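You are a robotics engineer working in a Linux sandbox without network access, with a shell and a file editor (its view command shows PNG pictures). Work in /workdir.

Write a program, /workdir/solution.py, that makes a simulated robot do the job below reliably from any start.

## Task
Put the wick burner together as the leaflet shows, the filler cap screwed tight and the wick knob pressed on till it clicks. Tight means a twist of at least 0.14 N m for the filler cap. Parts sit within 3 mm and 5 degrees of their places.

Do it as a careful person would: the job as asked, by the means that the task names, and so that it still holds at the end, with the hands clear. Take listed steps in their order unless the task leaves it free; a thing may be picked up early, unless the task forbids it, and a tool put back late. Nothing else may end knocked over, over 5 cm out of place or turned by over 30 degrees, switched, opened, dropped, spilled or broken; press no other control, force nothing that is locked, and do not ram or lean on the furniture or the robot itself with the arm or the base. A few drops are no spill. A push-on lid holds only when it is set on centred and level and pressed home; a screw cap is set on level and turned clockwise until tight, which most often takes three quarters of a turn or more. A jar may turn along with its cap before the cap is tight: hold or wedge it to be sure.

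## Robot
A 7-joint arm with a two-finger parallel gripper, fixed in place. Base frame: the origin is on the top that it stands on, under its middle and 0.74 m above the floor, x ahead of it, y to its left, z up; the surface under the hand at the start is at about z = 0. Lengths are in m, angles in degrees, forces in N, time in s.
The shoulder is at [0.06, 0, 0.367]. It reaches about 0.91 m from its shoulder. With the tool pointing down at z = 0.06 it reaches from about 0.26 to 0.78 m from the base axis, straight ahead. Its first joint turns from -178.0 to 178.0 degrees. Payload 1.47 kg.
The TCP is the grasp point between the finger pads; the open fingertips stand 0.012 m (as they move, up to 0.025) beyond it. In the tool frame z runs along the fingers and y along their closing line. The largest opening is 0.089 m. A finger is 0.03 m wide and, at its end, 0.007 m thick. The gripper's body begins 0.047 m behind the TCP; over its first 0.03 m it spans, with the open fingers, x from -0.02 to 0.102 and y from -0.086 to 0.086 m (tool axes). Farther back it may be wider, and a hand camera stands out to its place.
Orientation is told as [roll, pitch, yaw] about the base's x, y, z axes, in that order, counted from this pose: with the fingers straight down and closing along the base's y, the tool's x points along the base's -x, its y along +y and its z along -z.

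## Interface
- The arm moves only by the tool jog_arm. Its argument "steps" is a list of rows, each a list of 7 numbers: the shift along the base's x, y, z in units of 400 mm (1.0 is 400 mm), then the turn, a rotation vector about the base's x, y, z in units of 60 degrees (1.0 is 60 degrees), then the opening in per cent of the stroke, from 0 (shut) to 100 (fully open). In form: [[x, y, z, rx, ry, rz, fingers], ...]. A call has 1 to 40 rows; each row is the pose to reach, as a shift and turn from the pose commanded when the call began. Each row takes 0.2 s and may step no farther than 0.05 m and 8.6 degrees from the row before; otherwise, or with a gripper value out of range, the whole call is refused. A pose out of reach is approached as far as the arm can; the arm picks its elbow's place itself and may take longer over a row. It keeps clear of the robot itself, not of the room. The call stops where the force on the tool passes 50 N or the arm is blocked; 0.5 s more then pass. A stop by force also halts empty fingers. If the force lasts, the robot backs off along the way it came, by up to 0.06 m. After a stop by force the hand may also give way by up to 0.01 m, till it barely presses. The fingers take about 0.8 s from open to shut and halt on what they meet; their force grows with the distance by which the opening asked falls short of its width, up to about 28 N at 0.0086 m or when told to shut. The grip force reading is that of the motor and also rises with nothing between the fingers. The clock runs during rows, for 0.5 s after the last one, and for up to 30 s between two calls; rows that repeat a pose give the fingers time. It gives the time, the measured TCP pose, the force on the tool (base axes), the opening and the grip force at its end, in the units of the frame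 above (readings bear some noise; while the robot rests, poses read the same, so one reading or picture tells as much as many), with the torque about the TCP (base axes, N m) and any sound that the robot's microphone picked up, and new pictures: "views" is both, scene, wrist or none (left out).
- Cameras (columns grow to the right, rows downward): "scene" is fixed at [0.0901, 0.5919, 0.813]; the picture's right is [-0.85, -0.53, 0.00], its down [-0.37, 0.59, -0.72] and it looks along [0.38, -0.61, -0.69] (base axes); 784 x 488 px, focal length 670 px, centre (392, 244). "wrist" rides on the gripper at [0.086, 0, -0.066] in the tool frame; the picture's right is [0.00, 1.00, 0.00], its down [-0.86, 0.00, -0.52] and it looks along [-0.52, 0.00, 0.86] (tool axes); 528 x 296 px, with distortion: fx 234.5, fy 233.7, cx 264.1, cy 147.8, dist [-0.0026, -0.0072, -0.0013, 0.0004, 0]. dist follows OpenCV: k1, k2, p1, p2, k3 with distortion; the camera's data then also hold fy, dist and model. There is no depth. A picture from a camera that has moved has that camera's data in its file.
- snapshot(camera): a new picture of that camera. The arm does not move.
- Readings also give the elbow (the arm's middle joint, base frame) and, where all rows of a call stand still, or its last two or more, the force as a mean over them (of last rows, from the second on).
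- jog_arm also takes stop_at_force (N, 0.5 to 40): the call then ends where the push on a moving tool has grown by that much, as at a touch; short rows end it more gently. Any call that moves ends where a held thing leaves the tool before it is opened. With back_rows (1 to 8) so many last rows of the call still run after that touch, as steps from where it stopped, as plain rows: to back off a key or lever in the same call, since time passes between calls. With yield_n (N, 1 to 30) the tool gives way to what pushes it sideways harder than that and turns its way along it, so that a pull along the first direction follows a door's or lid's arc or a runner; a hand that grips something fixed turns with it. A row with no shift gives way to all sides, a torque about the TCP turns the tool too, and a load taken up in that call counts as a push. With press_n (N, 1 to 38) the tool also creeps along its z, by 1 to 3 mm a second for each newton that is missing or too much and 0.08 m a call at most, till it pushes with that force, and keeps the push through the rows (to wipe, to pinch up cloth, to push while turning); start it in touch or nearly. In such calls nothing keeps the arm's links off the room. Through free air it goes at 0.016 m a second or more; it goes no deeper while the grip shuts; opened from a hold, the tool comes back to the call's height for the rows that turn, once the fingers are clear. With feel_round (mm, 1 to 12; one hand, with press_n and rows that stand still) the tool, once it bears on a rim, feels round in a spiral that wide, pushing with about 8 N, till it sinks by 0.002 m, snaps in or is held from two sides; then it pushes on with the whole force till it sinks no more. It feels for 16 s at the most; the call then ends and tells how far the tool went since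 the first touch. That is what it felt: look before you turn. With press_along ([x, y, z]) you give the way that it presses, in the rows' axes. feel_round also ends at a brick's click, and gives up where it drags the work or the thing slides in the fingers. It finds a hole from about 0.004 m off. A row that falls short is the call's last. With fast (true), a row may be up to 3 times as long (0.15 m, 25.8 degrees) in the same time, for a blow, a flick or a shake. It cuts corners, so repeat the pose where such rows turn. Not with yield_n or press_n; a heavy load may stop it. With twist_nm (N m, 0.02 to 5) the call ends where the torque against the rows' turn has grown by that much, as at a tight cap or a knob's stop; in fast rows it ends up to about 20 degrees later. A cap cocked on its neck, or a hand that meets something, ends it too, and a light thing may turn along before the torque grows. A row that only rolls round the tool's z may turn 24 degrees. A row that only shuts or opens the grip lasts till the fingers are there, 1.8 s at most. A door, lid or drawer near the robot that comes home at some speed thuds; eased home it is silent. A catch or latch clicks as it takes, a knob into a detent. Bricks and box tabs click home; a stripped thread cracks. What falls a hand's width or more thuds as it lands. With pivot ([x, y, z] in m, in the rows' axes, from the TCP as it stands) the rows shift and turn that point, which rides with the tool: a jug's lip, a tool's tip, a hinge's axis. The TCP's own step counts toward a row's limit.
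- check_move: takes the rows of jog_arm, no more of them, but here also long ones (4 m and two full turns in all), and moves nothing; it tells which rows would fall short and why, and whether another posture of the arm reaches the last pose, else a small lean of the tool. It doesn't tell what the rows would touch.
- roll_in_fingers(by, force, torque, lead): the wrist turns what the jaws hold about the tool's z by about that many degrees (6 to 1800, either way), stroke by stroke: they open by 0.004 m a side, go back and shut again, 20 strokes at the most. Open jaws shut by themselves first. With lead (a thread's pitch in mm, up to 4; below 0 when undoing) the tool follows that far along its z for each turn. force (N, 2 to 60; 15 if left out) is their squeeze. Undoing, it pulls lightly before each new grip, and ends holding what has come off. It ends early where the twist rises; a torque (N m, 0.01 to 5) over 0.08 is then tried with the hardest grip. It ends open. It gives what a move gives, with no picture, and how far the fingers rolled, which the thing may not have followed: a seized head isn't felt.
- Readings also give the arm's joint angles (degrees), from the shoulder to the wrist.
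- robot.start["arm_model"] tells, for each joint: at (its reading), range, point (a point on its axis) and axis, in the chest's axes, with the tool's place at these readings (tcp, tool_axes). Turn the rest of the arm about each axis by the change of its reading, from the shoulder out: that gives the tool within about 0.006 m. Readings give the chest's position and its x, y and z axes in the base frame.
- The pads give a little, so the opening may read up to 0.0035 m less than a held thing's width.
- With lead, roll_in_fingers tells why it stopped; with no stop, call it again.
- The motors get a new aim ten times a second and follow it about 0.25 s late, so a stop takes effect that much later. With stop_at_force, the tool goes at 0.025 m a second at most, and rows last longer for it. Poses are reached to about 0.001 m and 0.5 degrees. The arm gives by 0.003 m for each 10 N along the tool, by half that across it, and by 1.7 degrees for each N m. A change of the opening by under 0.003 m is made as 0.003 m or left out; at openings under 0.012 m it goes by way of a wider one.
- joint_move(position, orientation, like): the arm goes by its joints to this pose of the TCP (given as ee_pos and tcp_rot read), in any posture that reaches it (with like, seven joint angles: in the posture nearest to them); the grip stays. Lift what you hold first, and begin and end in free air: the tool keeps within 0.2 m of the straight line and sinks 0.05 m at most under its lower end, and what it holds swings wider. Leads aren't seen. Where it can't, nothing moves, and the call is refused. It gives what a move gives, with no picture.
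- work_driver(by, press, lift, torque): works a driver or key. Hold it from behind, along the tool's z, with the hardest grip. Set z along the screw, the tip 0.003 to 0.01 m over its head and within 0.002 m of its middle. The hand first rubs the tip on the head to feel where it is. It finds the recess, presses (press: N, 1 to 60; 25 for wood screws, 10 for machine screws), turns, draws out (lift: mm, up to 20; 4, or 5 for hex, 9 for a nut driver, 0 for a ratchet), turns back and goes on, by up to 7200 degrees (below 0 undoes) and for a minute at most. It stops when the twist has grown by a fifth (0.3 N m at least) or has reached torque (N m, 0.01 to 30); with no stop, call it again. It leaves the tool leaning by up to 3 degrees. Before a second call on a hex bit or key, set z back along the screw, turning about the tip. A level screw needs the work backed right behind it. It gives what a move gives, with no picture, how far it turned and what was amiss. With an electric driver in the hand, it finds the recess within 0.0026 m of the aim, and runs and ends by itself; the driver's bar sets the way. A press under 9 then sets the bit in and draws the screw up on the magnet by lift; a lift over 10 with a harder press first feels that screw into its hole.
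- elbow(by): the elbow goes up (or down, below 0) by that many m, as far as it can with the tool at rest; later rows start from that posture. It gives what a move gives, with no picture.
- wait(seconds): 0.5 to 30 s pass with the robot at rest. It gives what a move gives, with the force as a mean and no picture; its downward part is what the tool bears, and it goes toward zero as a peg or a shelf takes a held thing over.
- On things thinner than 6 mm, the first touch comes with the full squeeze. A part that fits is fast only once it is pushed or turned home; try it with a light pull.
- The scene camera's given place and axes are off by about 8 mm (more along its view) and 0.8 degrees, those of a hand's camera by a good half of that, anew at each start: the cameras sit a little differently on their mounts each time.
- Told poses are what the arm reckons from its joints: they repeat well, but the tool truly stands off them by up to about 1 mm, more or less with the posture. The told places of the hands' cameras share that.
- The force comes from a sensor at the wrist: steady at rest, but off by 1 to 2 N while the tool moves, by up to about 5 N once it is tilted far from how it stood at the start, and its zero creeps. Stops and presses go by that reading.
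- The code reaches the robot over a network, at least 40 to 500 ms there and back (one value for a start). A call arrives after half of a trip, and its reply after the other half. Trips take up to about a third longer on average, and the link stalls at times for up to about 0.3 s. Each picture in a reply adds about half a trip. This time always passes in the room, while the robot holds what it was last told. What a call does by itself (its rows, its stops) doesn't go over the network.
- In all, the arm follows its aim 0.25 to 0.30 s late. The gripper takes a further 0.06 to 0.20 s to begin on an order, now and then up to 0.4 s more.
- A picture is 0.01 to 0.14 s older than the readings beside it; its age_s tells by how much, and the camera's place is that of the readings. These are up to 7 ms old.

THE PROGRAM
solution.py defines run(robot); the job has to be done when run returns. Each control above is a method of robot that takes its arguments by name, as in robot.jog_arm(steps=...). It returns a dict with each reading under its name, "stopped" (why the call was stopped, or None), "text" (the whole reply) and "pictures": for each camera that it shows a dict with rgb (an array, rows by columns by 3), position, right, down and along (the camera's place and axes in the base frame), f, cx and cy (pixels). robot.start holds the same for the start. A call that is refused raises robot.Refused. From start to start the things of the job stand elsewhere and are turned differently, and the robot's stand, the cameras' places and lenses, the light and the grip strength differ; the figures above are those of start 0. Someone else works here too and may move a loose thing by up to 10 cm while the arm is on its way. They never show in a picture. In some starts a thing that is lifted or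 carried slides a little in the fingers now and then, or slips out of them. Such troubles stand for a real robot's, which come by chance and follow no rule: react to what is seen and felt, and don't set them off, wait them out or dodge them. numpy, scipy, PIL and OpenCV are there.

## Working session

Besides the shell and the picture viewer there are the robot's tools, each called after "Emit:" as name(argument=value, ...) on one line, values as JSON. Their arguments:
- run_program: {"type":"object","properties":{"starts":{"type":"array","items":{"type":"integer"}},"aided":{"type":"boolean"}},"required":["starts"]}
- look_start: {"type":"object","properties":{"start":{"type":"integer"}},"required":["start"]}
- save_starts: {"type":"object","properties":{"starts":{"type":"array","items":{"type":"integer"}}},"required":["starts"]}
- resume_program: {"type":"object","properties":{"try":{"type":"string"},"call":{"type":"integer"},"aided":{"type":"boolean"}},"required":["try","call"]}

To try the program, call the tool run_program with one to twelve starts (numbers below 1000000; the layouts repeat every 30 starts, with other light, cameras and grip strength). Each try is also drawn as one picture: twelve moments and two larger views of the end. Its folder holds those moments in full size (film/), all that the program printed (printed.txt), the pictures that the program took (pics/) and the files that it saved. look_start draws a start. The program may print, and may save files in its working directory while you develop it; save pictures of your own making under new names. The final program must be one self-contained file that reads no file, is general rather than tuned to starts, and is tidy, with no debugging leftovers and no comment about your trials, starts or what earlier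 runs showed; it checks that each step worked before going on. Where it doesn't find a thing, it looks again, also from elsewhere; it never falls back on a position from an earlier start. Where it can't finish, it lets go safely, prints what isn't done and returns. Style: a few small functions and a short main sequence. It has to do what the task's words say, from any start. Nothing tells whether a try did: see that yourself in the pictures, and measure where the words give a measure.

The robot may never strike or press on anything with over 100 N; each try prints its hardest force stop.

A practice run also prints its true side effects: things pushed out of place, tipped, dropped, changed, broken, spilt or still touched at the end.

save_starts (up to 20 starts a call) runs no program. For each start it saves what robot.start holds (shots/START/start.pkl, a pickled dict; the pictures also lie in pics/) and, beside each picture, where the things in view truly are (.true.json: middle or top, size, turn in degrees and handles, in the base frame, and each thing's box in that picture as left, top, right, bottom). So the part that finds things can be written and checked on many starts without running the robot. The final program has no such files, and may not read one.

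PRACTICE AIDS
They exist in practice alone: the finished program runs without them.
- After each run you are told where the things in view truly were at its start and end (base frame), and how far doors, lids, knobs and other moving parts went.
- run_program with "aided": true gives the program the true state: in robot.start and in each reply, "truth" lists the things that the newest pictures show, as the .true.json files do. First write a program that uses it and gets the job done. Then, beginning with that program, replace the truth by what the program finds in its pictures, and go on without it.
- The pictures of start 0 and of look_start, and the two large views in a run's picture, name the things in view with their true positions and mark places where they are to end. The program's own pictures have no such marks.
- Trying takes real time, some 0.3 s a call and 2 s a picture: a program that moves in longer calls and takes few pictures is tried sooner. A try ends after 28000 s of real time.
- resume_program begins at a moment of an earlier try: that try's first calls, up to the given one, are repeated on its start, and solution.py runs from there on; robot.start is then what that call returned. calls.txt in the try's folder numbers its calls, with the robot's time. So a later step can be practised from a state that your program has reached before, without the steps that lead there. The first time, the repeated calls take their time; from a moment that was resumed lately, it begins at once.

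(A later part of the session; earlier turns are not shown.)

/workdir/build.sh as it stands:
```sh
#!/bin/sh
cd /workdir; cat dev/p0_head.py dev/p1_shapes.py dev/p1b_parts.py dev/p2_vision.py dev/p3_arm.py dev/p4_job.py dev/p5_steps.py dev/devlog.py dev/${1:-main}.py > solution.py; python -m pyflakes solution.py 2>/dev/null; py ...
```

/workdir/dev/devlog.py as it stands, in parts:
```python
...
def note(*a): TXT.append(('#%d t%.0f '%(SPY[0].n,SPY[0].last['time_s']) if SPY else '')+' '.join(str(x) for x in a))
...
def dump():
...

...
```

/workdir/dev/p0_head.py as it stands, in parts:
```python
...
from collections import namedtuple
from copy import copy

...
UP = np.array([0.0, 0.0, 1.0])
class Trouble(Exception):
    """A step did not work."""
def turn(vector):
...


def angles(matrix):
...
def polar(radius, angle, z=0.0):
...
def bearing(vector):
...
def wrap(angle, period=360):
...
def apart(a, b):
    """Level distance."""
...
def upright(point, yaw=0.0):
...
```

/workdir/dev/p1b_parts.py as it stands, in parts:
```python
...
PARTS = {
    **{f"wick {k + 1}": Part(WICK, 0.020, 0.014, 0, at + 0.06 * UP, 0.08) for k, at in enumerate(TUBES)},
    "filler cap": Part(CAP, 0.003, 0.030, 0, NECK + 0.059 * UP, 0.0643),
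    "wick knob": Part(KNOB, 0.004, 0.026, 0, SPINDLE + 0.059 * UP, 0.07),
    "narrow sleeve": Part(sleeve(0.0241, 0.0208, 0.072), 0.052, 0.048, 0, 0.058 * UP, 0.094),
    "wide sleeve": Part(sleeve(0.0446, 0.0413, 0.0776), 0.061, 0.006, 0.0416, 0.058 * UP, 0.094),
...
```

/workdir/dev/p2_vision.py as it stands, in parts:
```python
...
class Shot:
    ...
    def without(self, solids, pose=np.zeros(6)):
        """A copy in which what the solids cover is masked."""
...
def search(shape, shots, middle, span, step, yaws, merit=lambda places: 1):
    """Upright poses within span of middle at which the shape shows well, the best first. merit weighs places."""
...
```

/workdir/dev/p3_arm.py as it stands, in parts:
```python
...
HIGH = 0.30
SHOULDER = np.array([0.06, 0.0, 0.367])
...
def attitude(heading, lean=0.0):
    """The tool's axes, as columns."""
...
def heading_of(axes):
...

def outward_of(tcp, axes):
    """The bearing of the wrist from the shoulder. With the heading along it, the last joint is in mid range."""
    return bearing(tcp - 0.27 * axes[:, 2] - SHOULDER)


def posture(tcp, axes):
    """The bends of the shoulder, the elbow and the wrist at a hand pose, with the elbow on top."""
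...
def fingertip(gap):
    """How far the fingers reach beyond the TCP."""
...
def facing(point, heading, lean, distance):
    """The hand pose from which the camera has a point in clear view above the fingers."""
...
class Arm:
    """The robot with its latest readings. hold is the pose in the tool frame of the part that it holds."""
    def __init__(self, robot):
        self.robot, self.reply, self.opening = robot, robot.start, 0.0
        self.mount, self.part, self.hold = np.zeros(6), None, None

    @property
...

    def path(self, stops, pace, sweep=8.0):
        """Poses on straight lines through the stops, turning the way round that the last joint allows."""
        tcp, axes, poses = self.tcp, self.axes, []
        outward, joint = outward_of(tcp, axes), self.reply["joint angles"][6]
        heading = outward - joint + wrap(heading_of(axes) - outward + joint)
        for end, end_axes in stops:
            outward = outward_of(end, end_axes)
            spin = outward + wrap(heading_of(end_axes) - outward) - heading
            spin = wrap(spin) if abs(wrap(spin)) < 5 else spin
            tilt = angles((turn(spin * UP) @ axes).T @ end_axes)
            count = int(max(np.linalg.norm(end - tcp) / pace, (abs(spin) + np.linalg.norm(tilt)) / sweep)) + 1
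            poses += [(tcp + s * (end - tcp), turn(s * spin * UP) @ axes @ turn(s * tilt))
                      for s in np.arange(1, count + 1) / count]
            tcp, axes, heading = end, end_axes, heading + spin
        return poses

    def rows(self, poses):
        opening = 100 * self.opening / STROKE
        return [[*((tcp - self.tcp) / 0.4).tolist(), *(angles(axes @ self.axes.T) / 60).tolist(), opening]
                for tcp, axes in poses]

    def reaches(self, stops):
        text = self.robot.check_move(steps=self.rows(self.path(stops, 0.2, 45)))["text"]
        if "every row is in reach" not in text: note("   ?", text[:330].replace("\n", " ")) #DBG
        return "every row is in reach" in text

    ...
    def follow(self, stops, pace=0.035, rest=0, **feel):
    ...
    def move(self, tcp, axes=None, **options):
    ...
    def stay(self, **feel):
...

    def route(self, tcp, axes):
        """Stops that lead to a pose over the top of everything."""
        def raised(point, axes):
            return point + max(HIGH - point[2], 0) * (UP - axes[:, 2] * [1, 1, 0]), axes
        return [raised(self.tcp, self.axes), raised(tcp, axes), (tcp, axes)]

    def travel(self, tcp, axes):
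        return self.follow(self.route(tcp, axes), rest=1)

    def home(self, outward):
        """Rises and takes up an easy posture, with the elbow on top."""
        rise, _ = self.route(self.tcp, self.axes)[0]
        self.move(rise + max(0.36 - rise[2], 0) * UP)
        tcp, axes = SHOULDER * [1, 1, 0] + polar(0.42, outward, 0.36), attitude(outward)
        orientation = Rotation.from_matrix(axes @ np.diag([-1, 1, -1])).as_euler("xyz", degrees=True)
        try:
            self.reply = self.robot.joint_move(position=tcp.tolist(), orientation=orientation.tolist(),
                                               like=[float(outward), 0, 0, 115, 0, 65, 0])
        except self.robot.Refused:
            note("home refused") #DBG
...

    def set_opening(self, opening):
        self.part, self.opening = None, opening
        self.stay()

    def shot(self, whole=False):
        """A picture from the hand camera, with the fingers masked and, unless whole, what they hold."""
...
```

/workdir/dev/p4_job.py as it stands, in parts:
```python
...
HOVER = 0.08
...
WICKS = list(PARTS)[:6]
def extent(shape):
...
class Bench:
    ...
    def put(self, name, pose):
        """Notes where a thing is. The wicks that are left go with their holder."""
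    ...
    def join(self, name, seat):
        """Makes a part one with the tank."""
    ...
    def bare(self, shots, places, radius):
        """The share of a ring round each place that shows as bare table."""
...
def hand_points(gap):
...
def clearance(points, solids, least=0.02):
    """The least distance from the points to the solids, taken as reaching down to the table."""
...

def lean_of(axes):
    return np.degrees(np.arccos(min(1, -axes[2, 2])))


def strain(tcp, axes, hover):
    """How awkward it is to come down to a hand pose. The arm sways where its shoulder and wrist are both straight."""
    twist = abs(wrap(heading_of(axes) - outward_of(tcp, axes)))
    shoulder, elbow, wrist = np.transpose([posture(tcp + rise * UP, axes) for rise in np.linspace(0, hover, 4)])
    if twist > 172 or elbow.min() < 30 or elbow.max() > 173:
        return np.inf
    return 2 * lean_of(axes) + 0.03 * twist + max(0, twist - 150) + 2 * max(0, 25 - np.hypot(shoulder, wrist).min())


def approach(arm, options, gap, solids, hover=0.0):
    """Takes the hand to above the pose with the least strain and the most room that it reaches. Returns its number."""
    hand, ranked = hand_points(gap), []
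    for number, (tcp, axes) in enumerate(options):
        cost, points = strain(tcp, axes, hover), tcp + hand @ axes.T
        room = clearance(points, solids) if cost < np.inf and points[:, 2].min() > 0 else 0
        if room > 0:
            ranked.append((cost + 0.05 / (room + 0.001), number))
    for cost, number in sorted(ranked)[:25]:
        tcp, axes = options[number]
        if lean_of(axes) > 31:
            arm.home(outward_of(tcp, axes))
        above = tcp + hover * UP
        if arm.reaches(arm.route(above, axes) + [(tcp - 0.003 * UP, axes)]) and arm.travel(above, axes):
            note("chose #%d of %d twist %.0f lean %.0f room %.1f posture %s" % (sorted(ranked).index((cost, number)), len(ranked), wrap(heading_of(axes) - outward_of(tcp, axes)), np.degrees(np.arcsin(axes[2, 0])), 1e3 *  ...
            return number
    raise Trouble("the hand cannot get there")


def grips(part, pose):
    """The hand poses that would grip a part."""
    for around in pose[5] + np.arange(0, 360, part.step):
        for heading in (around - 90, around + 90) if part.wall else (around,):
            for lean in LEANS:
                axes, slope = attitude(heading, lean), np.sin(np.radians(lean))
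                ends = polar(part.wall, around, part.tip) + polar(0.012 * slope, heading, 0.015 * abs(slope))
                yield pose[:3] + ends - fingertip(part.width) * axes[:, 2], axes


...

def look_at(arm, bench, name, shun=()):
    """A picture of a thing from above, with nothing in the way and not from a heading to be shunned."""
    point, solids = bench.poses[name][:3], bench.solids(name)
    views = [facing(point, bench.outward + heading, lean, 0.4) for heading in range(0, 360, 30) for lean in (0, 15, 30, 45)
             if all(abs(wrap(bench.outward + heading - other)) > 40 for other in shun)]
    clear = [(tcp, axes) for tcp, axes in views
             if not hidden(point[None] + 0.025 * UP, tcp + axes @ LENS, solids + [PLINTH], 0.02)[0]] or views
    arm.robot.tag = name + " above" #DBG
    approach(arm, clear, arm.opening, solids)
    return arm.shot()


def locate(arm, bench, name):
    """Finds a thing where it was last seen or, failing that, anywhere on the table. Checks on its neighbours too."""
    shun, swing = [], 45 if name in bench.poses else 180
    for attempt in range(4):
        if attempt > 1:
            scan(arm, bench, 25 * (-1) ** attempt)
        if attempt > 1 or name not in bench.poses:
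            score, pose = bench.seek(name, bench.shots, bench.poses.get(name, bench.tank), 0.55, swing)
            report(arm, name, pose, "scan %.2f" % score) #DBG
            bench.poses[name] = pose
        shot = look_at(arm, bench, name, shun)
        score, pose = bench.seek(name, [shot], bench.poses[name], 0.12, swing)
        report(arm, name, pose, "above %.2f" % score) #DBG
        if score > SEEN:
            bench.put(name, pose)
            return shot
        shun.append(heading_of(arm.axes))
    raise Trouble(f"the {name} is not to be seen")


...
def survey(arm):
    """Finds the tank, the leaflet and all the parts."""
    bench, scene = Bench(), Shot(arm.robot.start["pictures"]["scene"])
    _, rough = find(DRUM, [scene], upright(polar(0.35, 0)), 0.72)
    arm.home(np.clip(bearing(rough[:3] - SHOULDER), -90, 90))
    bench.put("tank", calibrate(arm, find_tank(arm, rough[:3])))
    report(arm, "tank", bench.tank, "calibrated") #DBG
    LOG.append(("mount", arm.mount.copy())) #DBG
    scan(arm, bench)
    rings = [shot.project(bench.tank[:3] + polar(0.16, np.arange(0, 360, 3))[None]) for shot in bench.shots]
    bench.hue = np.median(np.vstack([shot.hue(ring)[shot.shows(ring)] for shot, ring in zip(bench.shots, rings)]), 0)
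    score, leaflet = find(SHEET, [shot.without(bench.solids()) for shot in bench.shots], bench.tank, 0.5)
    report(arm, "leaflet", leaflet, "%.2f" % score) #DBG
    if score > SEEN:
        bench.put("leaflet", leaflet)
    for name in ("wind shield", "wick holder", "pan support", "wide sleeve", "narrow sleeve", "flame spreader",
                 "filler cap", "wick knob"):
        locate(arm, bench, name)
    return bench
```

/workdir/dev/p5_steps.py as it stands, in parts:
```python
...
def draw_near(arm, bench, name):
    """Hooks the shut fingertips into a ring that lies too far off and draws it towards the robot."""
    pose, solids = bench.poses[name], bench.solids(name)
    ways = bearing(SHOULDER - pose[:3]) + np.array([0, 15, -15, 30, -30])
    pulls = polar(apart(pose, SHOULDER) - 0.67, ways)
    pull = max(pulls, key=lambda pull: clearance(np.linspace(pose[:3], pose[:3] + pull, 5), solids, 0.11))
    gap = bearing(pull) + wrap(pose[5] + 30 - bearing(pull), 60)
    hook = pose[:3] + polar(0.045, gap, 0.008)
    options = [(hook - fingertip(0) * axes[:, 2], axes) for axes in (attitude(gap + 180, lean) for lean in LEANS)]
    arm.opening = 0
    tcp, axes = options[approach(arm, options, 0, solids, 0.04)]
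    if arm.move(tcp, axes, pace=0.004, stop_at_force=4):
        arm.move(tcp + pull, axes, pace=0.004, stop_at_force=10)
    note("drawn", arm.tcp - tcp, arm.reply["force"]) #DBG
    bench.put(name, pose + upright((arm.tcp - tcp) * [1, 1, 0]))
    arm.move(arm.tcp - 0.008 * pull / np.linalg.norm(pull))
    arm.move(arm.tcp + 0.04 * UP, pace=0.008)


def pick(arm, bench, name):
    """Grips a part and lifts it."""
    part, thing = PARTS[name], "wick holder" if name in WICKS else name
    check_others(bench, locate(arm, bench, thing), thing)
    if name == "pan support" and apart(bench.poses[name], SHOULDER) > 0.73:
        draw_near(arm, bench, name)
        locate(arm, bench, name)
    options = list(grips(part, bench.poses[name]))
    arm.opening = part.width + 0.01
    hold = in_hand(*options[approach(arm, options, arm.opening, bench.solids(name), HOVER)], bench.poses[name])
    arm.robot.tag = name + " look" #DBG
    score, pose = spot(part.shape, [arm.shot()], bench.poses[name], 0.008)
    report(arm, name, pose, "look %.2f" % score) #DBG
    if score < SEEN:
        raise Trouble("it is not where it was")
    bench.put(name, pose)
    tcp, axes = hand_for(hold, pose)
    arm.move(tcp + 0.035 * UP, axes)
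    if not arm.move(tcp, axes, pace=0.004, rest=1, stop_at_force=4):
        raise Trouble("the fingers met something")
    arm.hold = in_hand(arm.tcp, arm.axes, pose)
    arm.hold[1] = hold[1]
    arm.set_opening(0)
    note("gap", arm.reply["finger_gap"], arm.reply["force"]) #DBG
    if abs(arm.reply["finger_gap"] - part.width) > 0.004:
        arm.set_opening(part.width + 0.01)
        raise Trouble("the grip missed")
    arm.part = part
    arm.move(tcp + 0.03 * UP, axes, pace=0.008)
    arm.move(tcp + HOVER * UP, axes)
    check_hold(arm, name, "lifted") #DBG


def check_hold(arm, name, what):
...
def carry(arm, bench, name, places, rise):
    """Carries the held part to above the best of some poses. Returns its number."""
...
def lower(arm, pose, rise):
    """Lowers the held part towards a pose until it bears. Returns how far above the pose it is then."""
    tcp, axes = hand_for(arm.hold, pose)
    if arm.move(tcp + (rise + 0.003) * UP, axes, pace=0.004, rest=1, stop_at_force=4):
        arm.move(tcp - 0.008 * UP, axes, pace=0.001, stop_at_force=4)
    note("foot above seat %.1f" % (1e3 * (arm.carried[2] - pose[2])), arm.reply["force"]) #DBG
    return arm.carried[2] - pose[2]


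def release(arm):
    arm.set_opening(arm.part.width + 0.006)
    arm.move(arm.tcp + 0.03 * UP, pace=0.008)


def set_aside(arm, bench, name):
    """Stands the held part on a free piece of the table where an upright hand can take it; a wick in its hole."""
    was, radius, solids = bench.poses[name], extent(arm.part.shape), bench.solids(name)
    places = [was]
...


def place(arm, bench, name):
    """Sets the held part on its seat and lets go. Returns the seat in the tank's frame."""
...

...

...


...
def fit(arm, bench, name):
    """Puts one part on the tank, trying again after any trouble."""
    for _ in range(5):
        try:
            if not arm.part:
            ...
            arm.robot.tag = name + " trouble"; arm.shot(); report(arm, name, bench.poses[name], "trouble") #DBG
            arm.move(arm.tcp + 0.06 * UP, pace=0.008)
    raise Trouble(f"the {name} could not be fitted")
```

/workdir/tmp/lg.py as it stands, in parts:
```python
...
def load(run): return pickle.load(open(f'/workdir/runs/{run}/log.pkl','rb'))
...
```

```bash
cd /workdir; for s in 9 20 32; do awk '/===== wick knob/,0' runs/021_start$s/notes.txt | head -9 | cut -c1-380; echo; done;  awk '/===== wick knob/,0' runs/021_start7/notes.txt | head -18 | cut -c1-200
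```

```text
#52 t120 ===== wick knob
#56 t127 chose #0 of 21 twist 2 lean 0 room 20.0 posture [-66. 167.  79.]
#57 t127 wick knob above 0.59 [ 0.153 -0.031  0.   ] true-est [-0.4 -1.1  0. ] tilt 0 yaw -176.0 [ 0.   0.  85.3] 
#60 t131    ? would fall short: row 8, 9 (row 8: the arm would meet the robot's body; short by 0.045 m and 0.0 degrees; no clear posture reaches the last pose from here; it does with the tool turned by [-9.0, 12.0, 0.0] degrees about the base axes)
#63 t134    ? would fall short: row 8, 9 (row 8: the arm would meet the robot's body; short by 0.037 m and 0.0 degrees; no clear posture reaches the last pose from here; it does with the tool turned by [-6.0, 14.0, 0.0] degrees about the base axes)
#66 t135    ? would fall short: row 8, 9 (row 8: the arm would meet the robot's body; short by 0.029 m and 0.0 degrees; no clear posture reaches the last pose from here; it does with the tool turned by [-4.0, 14.0, 0.0] degrees about the base axes)
#69 t139    ? would fall short: row 8, 9 (row 8: the arm would meet the robot's body; short by 0.067 m and 0.0 degrees; no clear posture reaches the last pose from here; it does with the tool turned by [-27.0, 12.0, 0.0] degrees about the base axes)
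#72 t141    ? would fall short: row 8, 9 (row 8: the arm would meet the robot's body; short by 0.056 m and 0.0 degrees; no clear posture reaches the last pose from here; it does with the tool turned by [-12.0, 9.0, 0.0] degrees about the base axes)
#75 t144    ? would fall short: row 8, 9 (row 8: the arm would meet the robot's body; short by 0.022 m and 0.0 degrees; no clear posture reaches the last pose from here; it does with the tool turned by [-9.0, 10.0, 7.0] degrees about the base axes)

#52 t134 ===== wick knob
#56 t141 chose #0 of 26 twist 5 lean 0 room 20.0 posture [-65. 167.  78.]
#57 t141 wick knob above 0.62 [0.16  0.022 0.   ] true-est [-0.7 -0.6  0. ] tilt 0 yaw 157.0 [ 0.   0.  89.1] 
#60 t145    ? would fall short: row 8, 9 (row 8: the arm would meet the robot's body; short by 0.037 m and 0.0 degrees; no clear posture reaches the last pose from here; it does with the tool turned by [8.0, 21.0, -19.0] degrees about the base axes)
#63 t148    ? would fall short: row 8, 9 (row 8: the arm would meet the robot's body; short by 0.029 m and 0.0 degrees; no clear posture reaches the last pose from here; it does with the tool turned by [-26.0, 15.0, 0.0] degrees about the base axes)
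#66 t150    ? would fall short: row 8, 9 (row 8: the arm would meet the robot's body; short by 0.02 m and 0.0 degrees; no clear posture reaches the last pose from here; it does with the tool turned by [-11.0, 10.0, 0.0] degrees about the base axes)
#69 t153    ? would fall short: row 8, 9 (row 8: the arm would meet the robot's body; short by 0.022 m and 0.0 degrees; no clear posture reaches the last pose from here; it does with the tool turned by [-11.0, 4.0, 10.0] degrees about the base axes)
#72 t157    ? would fall short: row 8, 9 (row 8: the arm would meet the robot's body; short by 0.009 m and 0.0 degrees; no clear posture reaches the last pose from here; it does with the tool turned by [-13.0, 3.0, 7.0] degrees about the base axes)
#75 t160    ? would fall short: row 8, 9 (row 8: the arm would meet the robot's body; short by 0.048 m and 0.0 degrees; no clear posture reaches the last pose from here)

#54 t142 ===== wick knob
#58 t153 chose #0 of 32 twist -48 lean 0 room 20.0 posture [-56. 164.  72.]
#59 t153 wick knob above 0.54 [ 0.208 -0.083  0.   ] true-est [-0.5 -1.1  0. ] tilt 0 yaw -171.0 [ 0.   0.  96.8] 
#62 t158    ? would fall short: row 9 (row 9: the arm would meet the robot's body; short by 0.065 m and 0.0 degrees; no clear posture reaches the last pose from here; it does with the tool turned by [22.0, -21.0, 0.0] degrees about the base axes)
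#65 t160    ? would fall short: row 9 (row 9: the arm would meet the robot's body; short by 0.063 m and 0.0 degrees; no clear posture reaches the last pose from here; it does with the tool turned by [24.0, -2.0, 18.0] degrees about the base axes)
#68 t164    ? would fall short: row 8, 9 (row 8: the arm would meet the robot's body; short by 0.039 m and 0.0 degrees; no clear posture reaches the last pose from here; it does with the tool turned by [18.0, -15.0, 19.0] degrees about the base axes)
#71 t168    ? would fall short: row 9 (row 9: the arm would meet the robot's body; short by 0.074 m and 0.0 degrees; no clear posture reaches the last pose from here; it does with the tool turned by [22.0, -8.0, 19.0] degrees about the base axes)
#74 t170    ? would fall short: row 9 (row 9: the arm would meet the robot's body; short by 0.074 m and 0.0 degrees; no clear posture reaches the last pose from here; it does with the tool turned by [20.0, -11.0, 19.0] degrees about the base axes)
#77 t174    ? would fall short: row 9 (row 9: the arm would meet the robot's body; short by 0.074 m and 0.0 degrees; no clear posture reaches the last pose from here; it does with the tool turned by [4.0, 6.0, 13.0] degrees about the base axes)

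#54 t150 ===== wick knob
#58 t161 chose #0 of 34 twist -16 lean 0 room 20.0 posture [-48. 161.  68.]
#59 t161 wick knob above 0.60 [ 0.181 -0.105  0.   ] true-est [-2.5 -2.   0. ] tilt 0 yaw 158.0 [  0.    0.  102.1] 
#62 t166    ? would fall short: row 9 (row 9: the arm would meet the robot's body; short by 0.075 m and 0.0 degrees; no clear posture reaches the last pose from here)
#65 t169    ? would fall short: row 9 (row 9: the arm would meet the robot's body; short by 0.075 m and 0.0 degrees; no clear posture reaches the last pose from here; it does with the tool turned by [
#68 t173    ? would fall short: row 9 (row 9: the arm would meet the robot's body; short by 0.079 m and 0.0 degrees; no clear posture reaches the last pose from here; it does with the tool turned by [
#71 t177    ? would fall short: row 9 (row 9: the arm would meet the robot's body; short by 0.079 m and 0.0 degrees; no clear posture reaches the last pose from here; it does with the tool turned by [
#74 t180    ? would fall short: row 9 (row 9: the arm would meet the robot's body; short by 0.075 m and 0.0 degrees; no clear posture reaches the last pose from here; it does with the tool turned by [
#77 t183    ? would fall short: row 9 (row 9: the arm would meet the robot's body; short by 0.08 m and 0.0 degrees; no clear posture reaches the last pose from here; it does with the tool turned by [1
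#80 t186    ? would fall short: row 9 (row 9: the arm would meet the robot's body; short by 0.079 m and 0.0 degrees; no clear posture reaches the last pose from here; it does with the tool turned by [
#83 t189    ? would fall short: row 8, 9 (row 8: the arm would meet the robot's body; short by 0.004 m and 0.0 degrees; no clear posture reaches the last pose from here; it does with the tool turned b
#86 t192    ? would fall short: row 9 (row 9: the arm would meet the robot's body; short by 0.083 m and 0.0 degrees; no clear posture reaches the last pose from here; it does with the tool turned by [
#89 t196    ? would fall short: row 9 (row 9: the arm would meet the robot's body; short by 0.083 m and 0.0 degrees; no clear posture reaches the last pose from here; it does with the tool turned by [
#92 t199    ? would fall short: row 9 (row 9: the arm would meet the robot's body; short by 0.084 m and 0.0 degrees; no clear posture reaches the last pose from here; it does with the tool turned by [
#95 t205    ? would fall short: row 8, 9 (row 8: the arm would meet the robot's body; short by 0.09 m and 0.0 degrees; another posture of the arm reaches the last pose)
#98 t210    ? would fall short: row 9 (row 9: the arm would meet the robot's body; short by 0.083 m and 0.0 degrees; no clear posture reaches the last pose from here; it does with the tool turned by [
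#103 t225 chose #13 of 14 twist -142 lean 56 room 0.3 posture [ 35. 161.  44.]
#104 t225 wick knob look 0.59 [ 0.179 -0.107  0.   ] true-est [-0.4  0.2  0. ] tilt 0 yaw 158.0 [  0.    0.  102.1] 
```

```bash
cd /workdir && awk '/===== wick knob/,0' runs/021_start7/notes.txt | sed -n '19,32p' | cut -c1-200; awk '/lifted/,0' runs/021_start32/notes.txt | head -5 | cut -c1-300; grep -E '^#1(0[5-9]|1[0-9]|2[0-2]) ' runs/021_start7/moves.txt | cut -c1-190
cat > dev/e12.py <<'EOF'
def run(robot):
    arm = Arm(robot); out = []
    arm.opening = 0.036
    part = PARTS["wick knob"]
    for psi in range(-75, 76, 15):
        arm.home(0.7 * psi); arm.stay()
        for P in [(0.15,-0.035), (0.157,0.028), (0.175,0.025), (0.19,-0.04), (0.18,-0.107), (0.208,-0.084)]:
            for lean in (32, 40, 48, 56, 64, 72):
                heading = psi + 180
                axes, slope = attitude(heading, lean), np.sin(np.radians(lean))
                tcp = np.r_[P, 0.004] + polar(0.012 * slope, heading, 0.015 * abs(slope)) - fingertip(part.width) * axes[:, 2]
                rows = arm.rows(arm.path(arm.route(tcp, axes), 0.2, 45))
                out.append((P, psi, lean, len(rows), wrap(heading - outward_of(tcp, axes)), robot.check_move(steps=rows)["text"]))
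    pickle.dump(out, open("map.pkl", "wb"))
EOF
./build.sh e12
```

```text
#107 t232 gap 0.0255 [-0.2, 0.0, 0.5]
#110 t235 wick knob lifted by grip [ 0.18  -0.108  0.08 ] true-est [ 0.4  0.1 -0.2] tilt 1 yaw 158.0 [  0.1   0.5 101.7] 
#112 t239 home refused
#113 t242    ! ["out of reach, approached as far as the arm can: row 3 (row 3: the arm would meet the robot's body; short by 0.021 m and 2.0 degrees)"]
#114 t242    ? would fall short: row 2, 3, 4, 5, 6 (row 2: the arm would meet the robot's body; short by 0.118 m and 4.0 degrees; no clear posture reaches the last pose from here; it does with the too
#116 t244 home refused
#117 t245    ! ["out of reach, approached as far as the arm can: row 1 (row 1: the arm would meet the robot's body; short by 0.034 m and 3.0 degrees)"]
#118 t245    ? would fall short: row 2, 3, 4, 5, 6 (row 2: the arm would meet the robot's body; short by 0.121 m and 4.0 degrees; no clear posture reaches the last pose from here; it does with the too
#120 t247 home refused
#121 t249    ! ["out of reach, approached as far as the arm can: row 1 (row 1: the arm would meet the robot's body; short by 0.033 m and 4.0 degrees)"]
#122 t249    ? would fall short: row 2, 3, 4, 5, 6 (row 2: the arm would meet the robot's body; short by 0.112 m and 4.0 degrees; no clear posture reaches the last pose from here; it does with the too
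#124 t250 home refused
#125 t252    ! ["out of reach, approached as far as the arm can: row 1 (row 1: the arm would meet the robot's body; short by 0.035 m and 3.0 degrees)"]
#126 t252    ? would fall short: row 2, 3, 4, 5, 6, 7, 8, 9, 10, 11, 12, 13 (row 2: the arm would meet the robot's body; short by 0.022 m and 43.0 degrees; no clear posture reaches the last pose from 
#89 t198 wick knob lifted by grip [ 0.208 -0.085  0.08 ] true-est [ 0.8  1.6 -0.1] tilt 0 yaw -172.0 [ 0.1 -0.1 96.8] 
#91 t202 home refused
#92 t204    ! ["out of reach, approached as far as the arm can: row 1 (row 1: the arm would meet the robot's body; short by 0.022 m and 3.0 degrees)"]
#93 t204    ? would fall short: row 2, 3, 4, 5, 6, 8, 9, 10, 11, 12, 13 (row 2: the arm would meet the robot's body; short by 0.027 m and 43.0 degrees; no clear posture reaches the last pose from here; it does with the tool turned by [13.0, 7.0, 0.0] degrees about the base axes)
#95 t205 home refused
#105 jog_ t=227 [0.1848, -0.0978, 0.0658] [0.0, 56.3, 62.0] F [-0.3, -0.2, 0.0] T [-0.02, 0.0, -0.02] gap 0.0359 0.0 J [-106.2, -37.0, 136.1, 165.4, -9.5, 35.3, 153.2]  
#106 jog_ t=230 [0.1849, -0.0976, 0.0303] [-0.4, 55.7, 62.2] F [-0.2, 0.2, 0.3] T [0.01, -0.02, -0.01] gap 0.0359 0.0 J [-113.4, -45.1, 145.2, 162.2, -6.8, 28.5, 154.3] {'stop_at_force': 4} 
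#107 jog_ t=232 [0.1849, -0.0977, 0.0303] [-0.4, 55.7, 62.2] F [-0.2, 0.0, 0.5] T [0.02, -0.02, 0.0] gap 0.0255 28.1 J [-113.4, -45.1, 145.2, 162.2, -6.8, 28.5, 154.3]  
#108 jog_ t=233 [0.1835, -0.098, 0.0602] [0.8, 56.0, 62.6] F [-0.3, 0.1, -0.2] T [-0.03, 0.0, 0.0] gap 0.0255 27.6 J [-108.5, -37.6, 138.0, 165.1, -10.1, 34.2, 153.6]  
#109 jog_ t=235 [0.1848, -0.0981, 0.1104] [-0.1, 56.1, 62.0] F [-0.6, -0.1, -0.2] T [-0.03, -0.02, 0.02] gap 0.0255 28.0 J [-96.7, -20.7, 119.4, 168.6, -24.9, 47.5, 159.9]  
#111 jog_ t=239 [0.2583, 0.0411, 0.3608] [0.2, 55.9, 62.3] F [-0.1, 0.0, 0.0] T [-0.02, 0.02, -0.04] gap 0.0255 27.7 J [-87.3, 20.1, 130.6, 132.0, -25.5, 117.8, 171.0]  
#113 jog_ t=242 [0.2012, -0.015, 0.3592] [-0.4, 48.0, 61.2] F [-0.4, 0.2, 0.1] T [-0.01, -0.03, 0.01] gap 0.0255 28.5 J [-133.3, 36.9, 170.1, 148.3, -23.0, 113.4, 159.4]  ["out of reach, app
#115 jog_ t=244 [0.2012, -0.0153, 0.3604] [-0.4, 48.0, 61.3] F [-0.4, 0.1, 0.1] T [0.0, -0.03, 0.0] gap 0.0255 27.5 J [-133.2, 36.9, 170.1, 148.2, -23.0, 113.6, 159.4]  
#117 jog_ t=245 [0.2012, -0.0153, 0.3604] [-0.4, 48.0, 61.3] F [-0.3, 0.1, 0.1] T [0.0, -0.02, -0.01] gap 0.0255 28.3 J [-133.2, 37.0, 170.1, 148.2, -23.0, 113.6, 159.4]  ["out of reach, app
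#119 jog_ t=247 [0.2012, -0.0153, 0.3604] [-0.4, 48.0, 61.3] F [-0.3, 0.1, 0.1] T [0.0, -0.02, -0.01] gap 0.0255 28.2 J [-133.2, 37.0, 170.1, 148.2, -23.0, 113.6, 159.4]  
#121 jog_ t=249 [0.2012, -0.0153, 0.3604] [-0.4, 48.0, 61.3] F [-0.4, 0.0, 0.1] T [0.01, -0.03, -0.01] gap 0.0255 28.1 J [-133.2, 37.0, 170.1, 148.2, -23.0, 113.6, 159.4]  ["out of reach, ap
```

Emit:
run_program(starts=[9])

```text
start 9: the program ran to its end; ended at 73 s after 429 calls; force stops 0; side effects: none; picture: runs/022_start9/film.png
truly, at the start (base frame, m): stove tank middle [0.496, -0.108, 0.086], turned 174.0 degrees; stove wick middle [0.339, 0.014, 0.025], turned 174.0 degrees; stove wick middle [0.303, 0.017, 0.025], turned 174.0 degrees; stove wick middle [0.267, 0.021, 0.025], turned 174.0 degrees; stove wick middle [0.335, -0.022, 0.025], turned 174.0 degrees; stove wick middle [0.299, -0.019, 0.025], turned 174.0 degrees; stove wick middle [0.263, -0.015, 0.025], turned 174.0 degrees; narrow burner sleeve middle [0.546, 0.075, 0.036], turned -148.0 degrees; flame spreader middle [0.644, 0.1, 0.012], turned -174.0 degrees; wide burner sleeve middle [0.678, -0.098, 0.039], turned 177.0 degrees; wind shield middle [0.267, -0.157, 0.049], turned 170.0 degrees; pan support middle [0.837, -0.227, 0.013], turned 171.0 degrees; filler cap middle [0.755, 0.113, 0.009], turned -175.0 degrees; wick knob middle [0.153, -0.032, 0.011], turned -176.0 degrees; wick holder middle [0.301, -0.001, 0.011], turned 174.0 degrees
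truly, at the end (base frame, m): stove tank middle [0.496, -0.108, 0.086], turned 174.0 degrees; stove wick middle [0.339, 0.014, 0.025], turned 174.0 degrees; stove wick middle [0.303, 0.017, 0.025], turned 174.0 degrees; stove wick middle [0.267, 0.021, 0.025], turned 174.0 degrees; stove wick middle [0.335, -0.022, 0.025], turned 174.0 degrees; stove wick middle [0.299, -0.019, 0.025], turned 174.0 degrees; stove wick middle [0.263, -0.015, 0.025], turned 174.0 degrees; narrow burner sleeve middle [0.546, 0.075, 0.036], turned -148.0 degrees; flame spreader middle [0.644, 0.1, 0.012], turned -174.0 degrees; wide burner sleeve middle [0.678, -0.098, 0.039], turned 177.0 degrees; wind shield middle [0.267, -0.157, 0.049], turned 170.0 degrees; pan support middle [0.837, -0.227, 0.013], turned 171.0 degrees; filler cap middle [0.755, 0.113, 0.009], turned -175.0 degrees; wick knob middle [0.153, -0.032, 0.011], turned -176.0 degrees
```

```bash
cd /workdir && cat > tmp/m1.py <<'EOF'
import pickle,re,sys,collections
o=pickle.load(open(f'/workdir/runs/{sys.argv[1]}/map.pkl','rb'))
D=collections.defaultdict(dict)
for P,psi,lean,n,tw,t in o:
    if 'every row' in t: c='OK'
    else:
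        m=re.search(r'row ([0-9, ]+) \(row \d+: (.*?); short by ([0-9.]+) m and ([0-9.]+)',t)
        rows=[int(x) for x in m.group(1).split(',')]
        c=('A' if 'another posture' in t else '-')+('%d'%(float(m.group(3))*1000) if rows==[n] else '*')
    D[P][psi,lean]=c
for P,d in D.items():
    print(P,'psi:',sorted({k[0] for k in d}))
    for lean in sorted({k[1] for k in d}): print('  ',lean,' '.join('%4s'%d[k] for k in sorted(d) if k[1]==lean))
EOF
python tmp/m1.py 022_start9
```

```text
(0.15, -0.035) psi: [-75, -60, -45, -30, -15, 0, 15, 30, 45, 60, 75]
   32 -105  -86  -64  -35  -35  -37  -35  -31  -60  -84   -*
   40 -104  -74  -37  -14  -14  -16  -17  -16  -37  -72 -134
   48 -108  -67  -24   OK   OK   OK   OK   OK  -24  -64 -120
   56 -112  -62  A14   OK   OK   OK   OK   OK  A12  -67 -111
   64 -114  -57   OK   OK   OK   OK   OK   OK   OK  -67 -113
   72 -114  A53   OK   OK   OK   OK   OK   OK   OK  A61 -112
(0.157, 0.028) psi: [-75, -60, -45, -30, -15, 0, 15, 30, 45, 60, 75]
   32 -119  -60  -34  -28  -33  -33  -31  -32  -65  -56  -96
   40  -96  -52  -19  -11  -12  -11   -9   -9  -19  -52  -96
   48  -90  -56   -7   OK   OK   OK   OK   OK   -7  -56  -90
   56  -85  -56   OK   OK   OK   OK   OK   OK   OK  -55  -84
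   64  -91  A49   OK   OK   OK   OK   OK   OK   OK  A46  -90
   72 -101  A41   OK   OK   OK   OK   OK   OK   OK  A40 -101
(0.175, 0.025) psi: [-75, -60, -45, -30, -15, 0, 15, 30, 45, 60, 75]
   32  -70  -46   OK   OK  -13  -13  -11  -13  -12  -34  -50
   40  -67  -22   OK   OK   OK   OK   OK   OK   OK  -21  -55
   48  -63  -11   OK   OK   OK   OK   OK   OK   OK   -9  -61
   56  -71   OK   OK   OK   OK   OK   OK   OK   OK   OK  -71
   64  A81   OK   OK   OK   OK   OK   OK   OK   OK   OK  A80
   72  A84   OK   OK   OK   OK   OK   OK   OK   OK   OK  A83
(0.19, -0.04) psi: [-75, -60, -45, -30, -15, 0, 15, 30, 45, 60, 75]
   32  -39   OK   OK   OK   OK   OK   OK   OK   OK   OK  -54
   40  -37   OK   OK   OK   OK   OK   OK   OK   OK   OK  -35
   48  -27   OK   OK   OK   OK   OK   OK   OK   OK   OK  -24
   56  A16   OK   OK   OK   OK   OK   OK   OK   OK   OK  A14
   64   OK   OK   OK   OK   OK   OK   OK   OK   OK   OK   OK
   72   OK   OK   OK   OK   OK   OK   OK   OK   OK   OK   OK
(0.18, -0.107) psi: [-75, -60, -45, -30, -15, 0, 15, 30, 45, 60, 75]
   32   OK   OK   OK   OK   OK   OK   OK   OK   OK  -19 -107
   40   OK   OK   OK   OK   OK   OK   OK   OK   OK   -4 -108
   48   OK   OK   OK   OK   OK   OK   OK   OK   OK   OK -106
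   56   OK   OK   OK   OK   OK   OK   OK   OK   OK   OK  -99
   64   OK   OK   OK   OK   OK   OK   OK   OK   OK   OK  A63
   72   OK   OK   OK   OK   OK   OK   OK   OK   OK   OK  A56
(0.208, -0.084) psi: [-75, -60, -45, -30, -15, 0, 15, 30, 45, 60, 75]
   32   OK   OK   OK   OK   OK   OK   OK   OK   OK   OK   OK
   40   OK   OK   OK   OK   OK   OK   OK   OK   OK   OK   OK
   48   OK   OK   OK   OK   OK   OK   OK   OK   OK   OK   OK
   56   OK   OK   OK   OK   OK   OK   OK   OK   OK   OK   OK
   64   OK   OK   OK   OK   OK   OK   OK   OK   OK   OK   OK
   72   OK   OK   A*   A*   A*   OK   OK   OK   OK   OK   OK
```

```bash
cd /workdir && grep -n -A9 -m1 'aside at' runs/021_start7/notes.txt | cut -c1-200; n=$(grep -m1 'aside at' runs/021_start7/notes.txt | cut -d' ' -f1 | tr -d '#'); awk -v n=$n '{k=substr($1,2)+0; if (k>=n-1 && k<=n+4) print}' runs/021_start7/moves.txt | cut -c1-200;  grep -B1 -m1 'aside at' runs/021_start7/notes.txt | head -1
```

```text
67:#133 t270 aside at [  0.3983   0.1231   0.       0.       0.     192.1135]
68-#134 t270 wick knob aside by grip [0.399 0.122 0.08 ] true-est [0.3 0.6 0.1] tilt 0 yaw -112.0 [  -0.    -0.1 -168.3] 
69-#135 t273    ! ['out of reach, approached as far as the arm can: row 11 (row 11: joint 3, 7 at its end (1 is at the shoulder); short by 0.005 m and 0.0 degrees)']
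70-#135 t273 foot above seat 43.0 [-0.5, 0.1, 0.3]
71-#135 t273 TROUBLE wick knob it met something on the way down
72-#136 t273 wick knob trouble [ 0.179 -0.107  0.   ] true-est [220.6 231.2  43. ] tilt 0 yaw -111.0 [  0.    0.  102.1] 
73-#139 t280 home refused
74-#140 t283    ! ["out of reach, approached as far as the arm can: row 4 (row 4: the arm would meet the robot's body; short by 0.01 m and 2.0 degrees)"]
75-#141 t283    ? would fall short: row 2, 3, 4, 5, 6, 7, 8, 9, 10, 11 (row 2: the arm would meet the robot's body; short by 0.041 m and 41.0 degrees; no clear posture reaches the last pose from here;
76-#143 t284 home refused
#132 jog_ t=267 [0.2495, 0.2099, 0.3033] [-0.6, 52.6, 157.3] F [-0.5, -0.3, 0.5] T [0.05, 0.07, 0.09] gap 0.0255 27.6 J [-65.0, 31.8, 154.1, 156.5, -57.4, 90.2, 138.8]  
#133 jog_ t=270 [0.3889, 0.1275, 0.1102] [-0.3, 55.7, 151.9] F [-0.5, -0.2, 0.1] T [0.01, 0.02, 0.07] gap 0.0255 28.1 J [-80.4, -24.8, 128.7, 154.8, -93.2, 35.6, 171.1]  
#135 jog_ t=273 [0.3893, 0.1288, 0.0733] [0.7, 55.6, 153.2] F [-0.5, 0.1, 0.3] T [-0.01, 0.04, 0.04] gap 0.0255 27.9 J [-127.7, -24.7, 175.1, 151.4, -102.0, 52.7, 175.4] {'stop_at_force': 4} ['out of 
#137 jog_ t=277 [0.3892, 0.1284, 0.1336] [0.6, 55.4, 152.8] F [-0.7, -0.2, 0.1] T [0.0, -0.01, 0.07] gap 0.0255 28.4 J [-112.5, -9.9, 159.1, 157.0, -94.7, 49.6, 163.2]  
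#133 t270 chose #4 of 55 twist -88 lean 56 room 20.0 posture [ 51. 153.  60.]
```

```bash
cd /workdir
python - <<'EOF'
p='dev/p3_arm.py'; s=open(p).read()
s=s.replace('''def outward_of(tcp, axes):''','''def lean_of(axes):
    return np.degrees(np.arccos(min(1, -axes[2, 2])))


def way_up(axes):
    """The hand's way out for each unit of height: straight up, and backwards too if it leans far."""
    return UP - axes[:, 2] * [1, 1, 0] * (lean_of(axes) > 20)


def outward_of(tcp, axes):''')
a=s.index('    def path('); b=s.index('    def rows(')
s=s[:a]+'''    def path(self, stops, pace, sweep=8.0):
        """Poses through the stops, on arcs round the shoulder, spinning the way round that the last joint allows."""
        tcp, axes, joint, poses = self.tcp, self.axes, self.reply["joint angles"][6], []
        twist = wrap(twist_of(tcp, axes) + joint) - joint
        for end, end_axes in stops:
            swing = wrap(outward_of(end, end_axes) - outward_of(tcp, axes))
            spin = twist_of(end, end_axes) - twist
            spin = wrap(spin) if abs(wrap(spin)) < 20 else spin
            shift = turn(-swing * UP) @ (end - SHOULDER) - (tcp - SHOULDER)
            tilt = angles((turn((swing + spin) * UP) @ axes).T @ end_axes)
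            length = np.linalg.norm(shift) + np.radians(abs(swing)) * apart([tcp, end], SHOULDER).max()
            count = int(max(length / pace, (max(abs(spin), abs(swing + spin)) + np.linalg.norm(tilt)) / sweep)) + 1
            poses += [(SHOULDER + turn(s * swing * UP) @ (tcp - SHOULDER + s * shift),
                       turn(s * (swing + spin) * UP) @ axes @ turn(s * tilt)) for s in np.arange(1, count + 1) / count]
            tcp, axes, twist = end, end_axes, twist + spin
        return poses

'''+s[b:]
s=s.replace('''    """The bearing of the wrist from the shoulder. With the heading along it, the last joint is in mid range."""
    return bearing(tcp - 0.27 * axes[:, 2] - SHOULDER)
''','''    """The bearing of the wrist from the shoulder."""
    return bearing(tcp - 0.27 * axes[:, 2] - SHOULDER)


def twist_of(tcp, axes):
    """About how far the last joint is from its mid range."""
    return wrap(heading_of(axes) - outward_of(tcp, axes))
''')
a=s.index('    def route('); b=s.index('    def set_opening(')
s=s[:a]+'''    def route(self, tcp, axes):
        """Stops that lead to a pose over the top of everything."""
        ends = (self.tcp, self.axes), (tcp, axes)
        return [(point + max(HIGH - point[2], 0) * way_up(axes), axes) for point, axes in ends] + [(tcp, axes)]

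    def travel(self, tcp, axes):
        return self.follow(self.route(tcp, axes), rest=1)

    def home(self, outward):
        """Rises and takes up an easy posture, with the elbow on top."""
        tcp, axes = SHOULDER * [1, 1, 0] + polar(0.42, outward, 0.36), attitude(outward)
        if not self.travel(tcp, axes) or np.abs(self.reply["joint angles"][2::2]).max() > 15:
            orientation = Rotation.from_matrix(axes @ np.diag([-1, 1, -1])).as_euler("xyz", degrees=True)
            with suppress(self.robot.Refused):
                self.reply = self.robot.joint_move(position=tcp.tolist(), orientation=orientation.tolist(),
                                                   like=[float(outward), 0, 0, 115, 0, 65, 0])
            if np.abs(self.reply["joint angles"][2::2]).max() > 15: note("home failed", self.reply["joint angles"]) #DBG

'''+s[b:]
s=s.replace('''        self.mount, self.part, self.hold = np.zeros(6), None, None
''','''        self.mount, self.part, self.hold, self.tried = np.zeros(6), None, None, []
''')
open(p,'w').write(s)
p='dev/p0_head.py'; s=open(p).read()
s=s.replace("from copy import copy","from contextlib import suppress\nfrom copy import copy")
open(p,'w').write(s)

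p='dev/p4_job.py'; s=open(p).read()
a=s.index('def lean_of('); b=s.index('def grips(')
s=s[:a]+'''def strain(tcp, axes, hover):
    """How awkward it is to come down to a hand pose. The arm sways where its shoulder and wrist are both straight."""
    twist, lean = abs(twist_of(tcp, axes)), lean_of(axes)
    shoulder, elbow, wrist = np.transpose([posture(tcp + h * way_up(axes), axes) for h in np.linspace(0, hover, 4)])
    if elbow.min() < 30 or elbow.max() > 173:
        return np.inf
    return (lean * (2 + np.sin(np.radians(twist))) + 0.03 * twist + max(0, twist - 150)
            + 2 * max(0, 25 - np.hypot(shoulder, wrist).min()))


def approach(arm, options, gap, solids, hover=0.0):
    """Takes the hand to above the best pose that it reaches: easy, roomy and not yet tried. Returns its number."""
    hand, ranked = hand_points(gap), []
    for number, (tcp, axes) in enumerate(options):
        cost, points = strain(tcp, axes, hover), tcp + hand @ axes.T
        room = clearance(points, solids) if cost < np.inf and points[:, 2].min() > 0 else 0
        tries = sum(np.linalg.norm(tcp - at) < 0.08 and axes[:, 0] @ way > 0.7 for at, way in arm.tried)
        if room > 0:
            ranked.append((cost + 0.05 / (room + 0.001) + 10 * tries, number))
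    for cost, number in sorted(ranked)[:150]:
        tcp, axes = options[number]
        above = tcp + hover * way_up(axes)
        if arm.reaches(arm.route(above, axes) + [(tcp - 0.003 * UP, axes)]) and arm.travel(above, axes):
            arm.tried.append((tcp, axes[:, 0]))
            note("chose #%d of %d twist %.0f lean %.0f room %.1f posture %s" % (sorted(ranked).index((cost, number)), len(ranked), twist_of(tcp, axes), np.degrees(np.arcsin(axes[2, 0])), 1e3 * clearance(tcp + hand @ axes.T, solids), np.round(posture(tcp, axes))), np.round(arm.reply["joint angles"])) #DBG
            return number
    raise Trouble("the hand cannot get there")


'''+s[b:]
a=s.index('def look_at('); b=s.index('    clear = [(tcp, axes) for tcp, axes in views')
s=s[:a]+'''def look_at(arm, bench, name):
    """A picture of a thing from above, with nothing in the way."""
    point, solids = bench.poses[name][:3], bench.solids(name)
    views = [facing(point, bench.outward + heading, lean, 0.4)
             for heading in range(0, 360, 30) for lean in ((0,) if arm.part else (0, 15, 30))]
'''+s[b:]
s=s.replace('''    shun, swing = [], 45 if name in bench.poses else 180''','''    swing = 45 if name in bench.poses else 180''').replace("look_at(arm, bench, name, shun)","look_at(arm, bench, name)").replace('''        shun.append(heading_of(arm.axes))
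''','')
s=s.replace('''                 "filler cap", "wick knob"):
        locate(arm, bench, name)''','''                 "filler cap", "wick knob"):
        arm.tried.clear()
        locate(arm, bench, name)''')
open(p,'w').write(s)

p='dev/p3_arm.py'; s=open(p).read()
s=s.replace('''note("   ?", text[:330].replace("\\n", " "))''','''note("   ?", text[18:110].replace("\\n", " "))''')
open(p,'w').write(s)

p='dev/p5_steps.py'; s=open(p).read()
s=s.replace('''    options = list(grips(part, bench.poses[name]))
    arm.opening''','''    if apart(bench.poses[name], SHOULDER) < 0.19:
        arm.home(bearing(bench.poses[name][:3] - SHOULDER) / 2)
    options = list(grips(part, bench.poses[name]))
    arm.opening''')
s=s.replace("arm.move(tcp + 0.035 * UP, axes)","arm.move(tcp + 0.035 * way_up(axes), axes)")
s=s.replace('''    arm.move(tcp + 0.03 * UP, axes, pace=0.008)
    arm.move(tcp + HOVER * UP, axes)
''','''    arm.move(tcp + 0.03 * way_up(axes), axes, pace=0.008)
    arm.move(tcp + HOVER * way_up(axes), axes, rest=1)
''')
s=s.replace('''    if arm.move(tcp + (rise + 0.003) * UP, axes, pace=0.004''','''    if arm.move(tcp + (rise + 0.003) * way_up(axes), axes, pace=0.004''')
s=s.replace('''    arm.move(arm.tcp + 0.03 * UP, pace=0.008)


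def set_aside''','''    arm.move(arm.tcp + 0.03 * way_up(arm.axes), pace=0.008)


def set_aside''')
a=s.index('def set_aside('); b=s.index('def place(')
s=s[:a]+'''def free_places(bench, name):
    """Poses on bare, roomy pieces of the table from which an upright hand can take a part."""
    radius, solids = extent(bench.shapes[name]), bench.solids(name)
    grid = polar(*np.meshgrid(np.arange(0.3, 0.68, 0.03), np.arange(-120, 120, 3))).reshape(-1, 3)
    places, shots = SHOULDER * [1, 1, 0] + grid, [shot.without(solids) for shot in bench.shots]
    places = places[np.minimum(*(bench.bare(shots, places, ring) for ring in (radius / 2, radius + 0.025))) > 0.75]
    rooms = np.array([clearance(place[None], solids, radius + 0.05) - radius for place in places])
    places = places[rooms > min(0.045, 0.7 * rooms.max(initial=0.02))]
    return [upright(place, yaw) for place in places[::len(places) // 60 + 1] for yaw in range(0, 360, 20)]


def set_aside(arm, bench, name):
    """Stands the held part on the table, or a wick back in its hole, for a better grip."""
    arm.home(bench.outward)
    places = [bench.poses[name]] if name in WICKS else free_places(bench, name)
    pose = places[carry(arm, bench, name, places, 0)]
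    note("aside at", pose) #DBG
    check_hold(arm, name, "aside")
    if lower(arm, pose, 0.02) > 0.005:
        raise Trouble("it met something on the way down")
    bench.put(name, pose)
    release(arm)


'''+s[b:]
s=s.replace('''    for _ in range(5):
        try:''','''    arm.tried.clear()
    for _ in range(5):
        try:''')
s=s.replace("arm.move(arm.tcp + 0.06 * UP, pace=0.008)","arm.move(arm.tcp + 0.06 * way_up(arm.axes), pace=0.008)")
s=s.replace("arm.move(arm.tcp + 0.04 * UP, pace=0.008)","arm.move(arm.tcp + 0.04 * UP, pace=0.008)")
open(p,'w').write(s)
EOF
./build.sh e11
```

```text
(no output)
```

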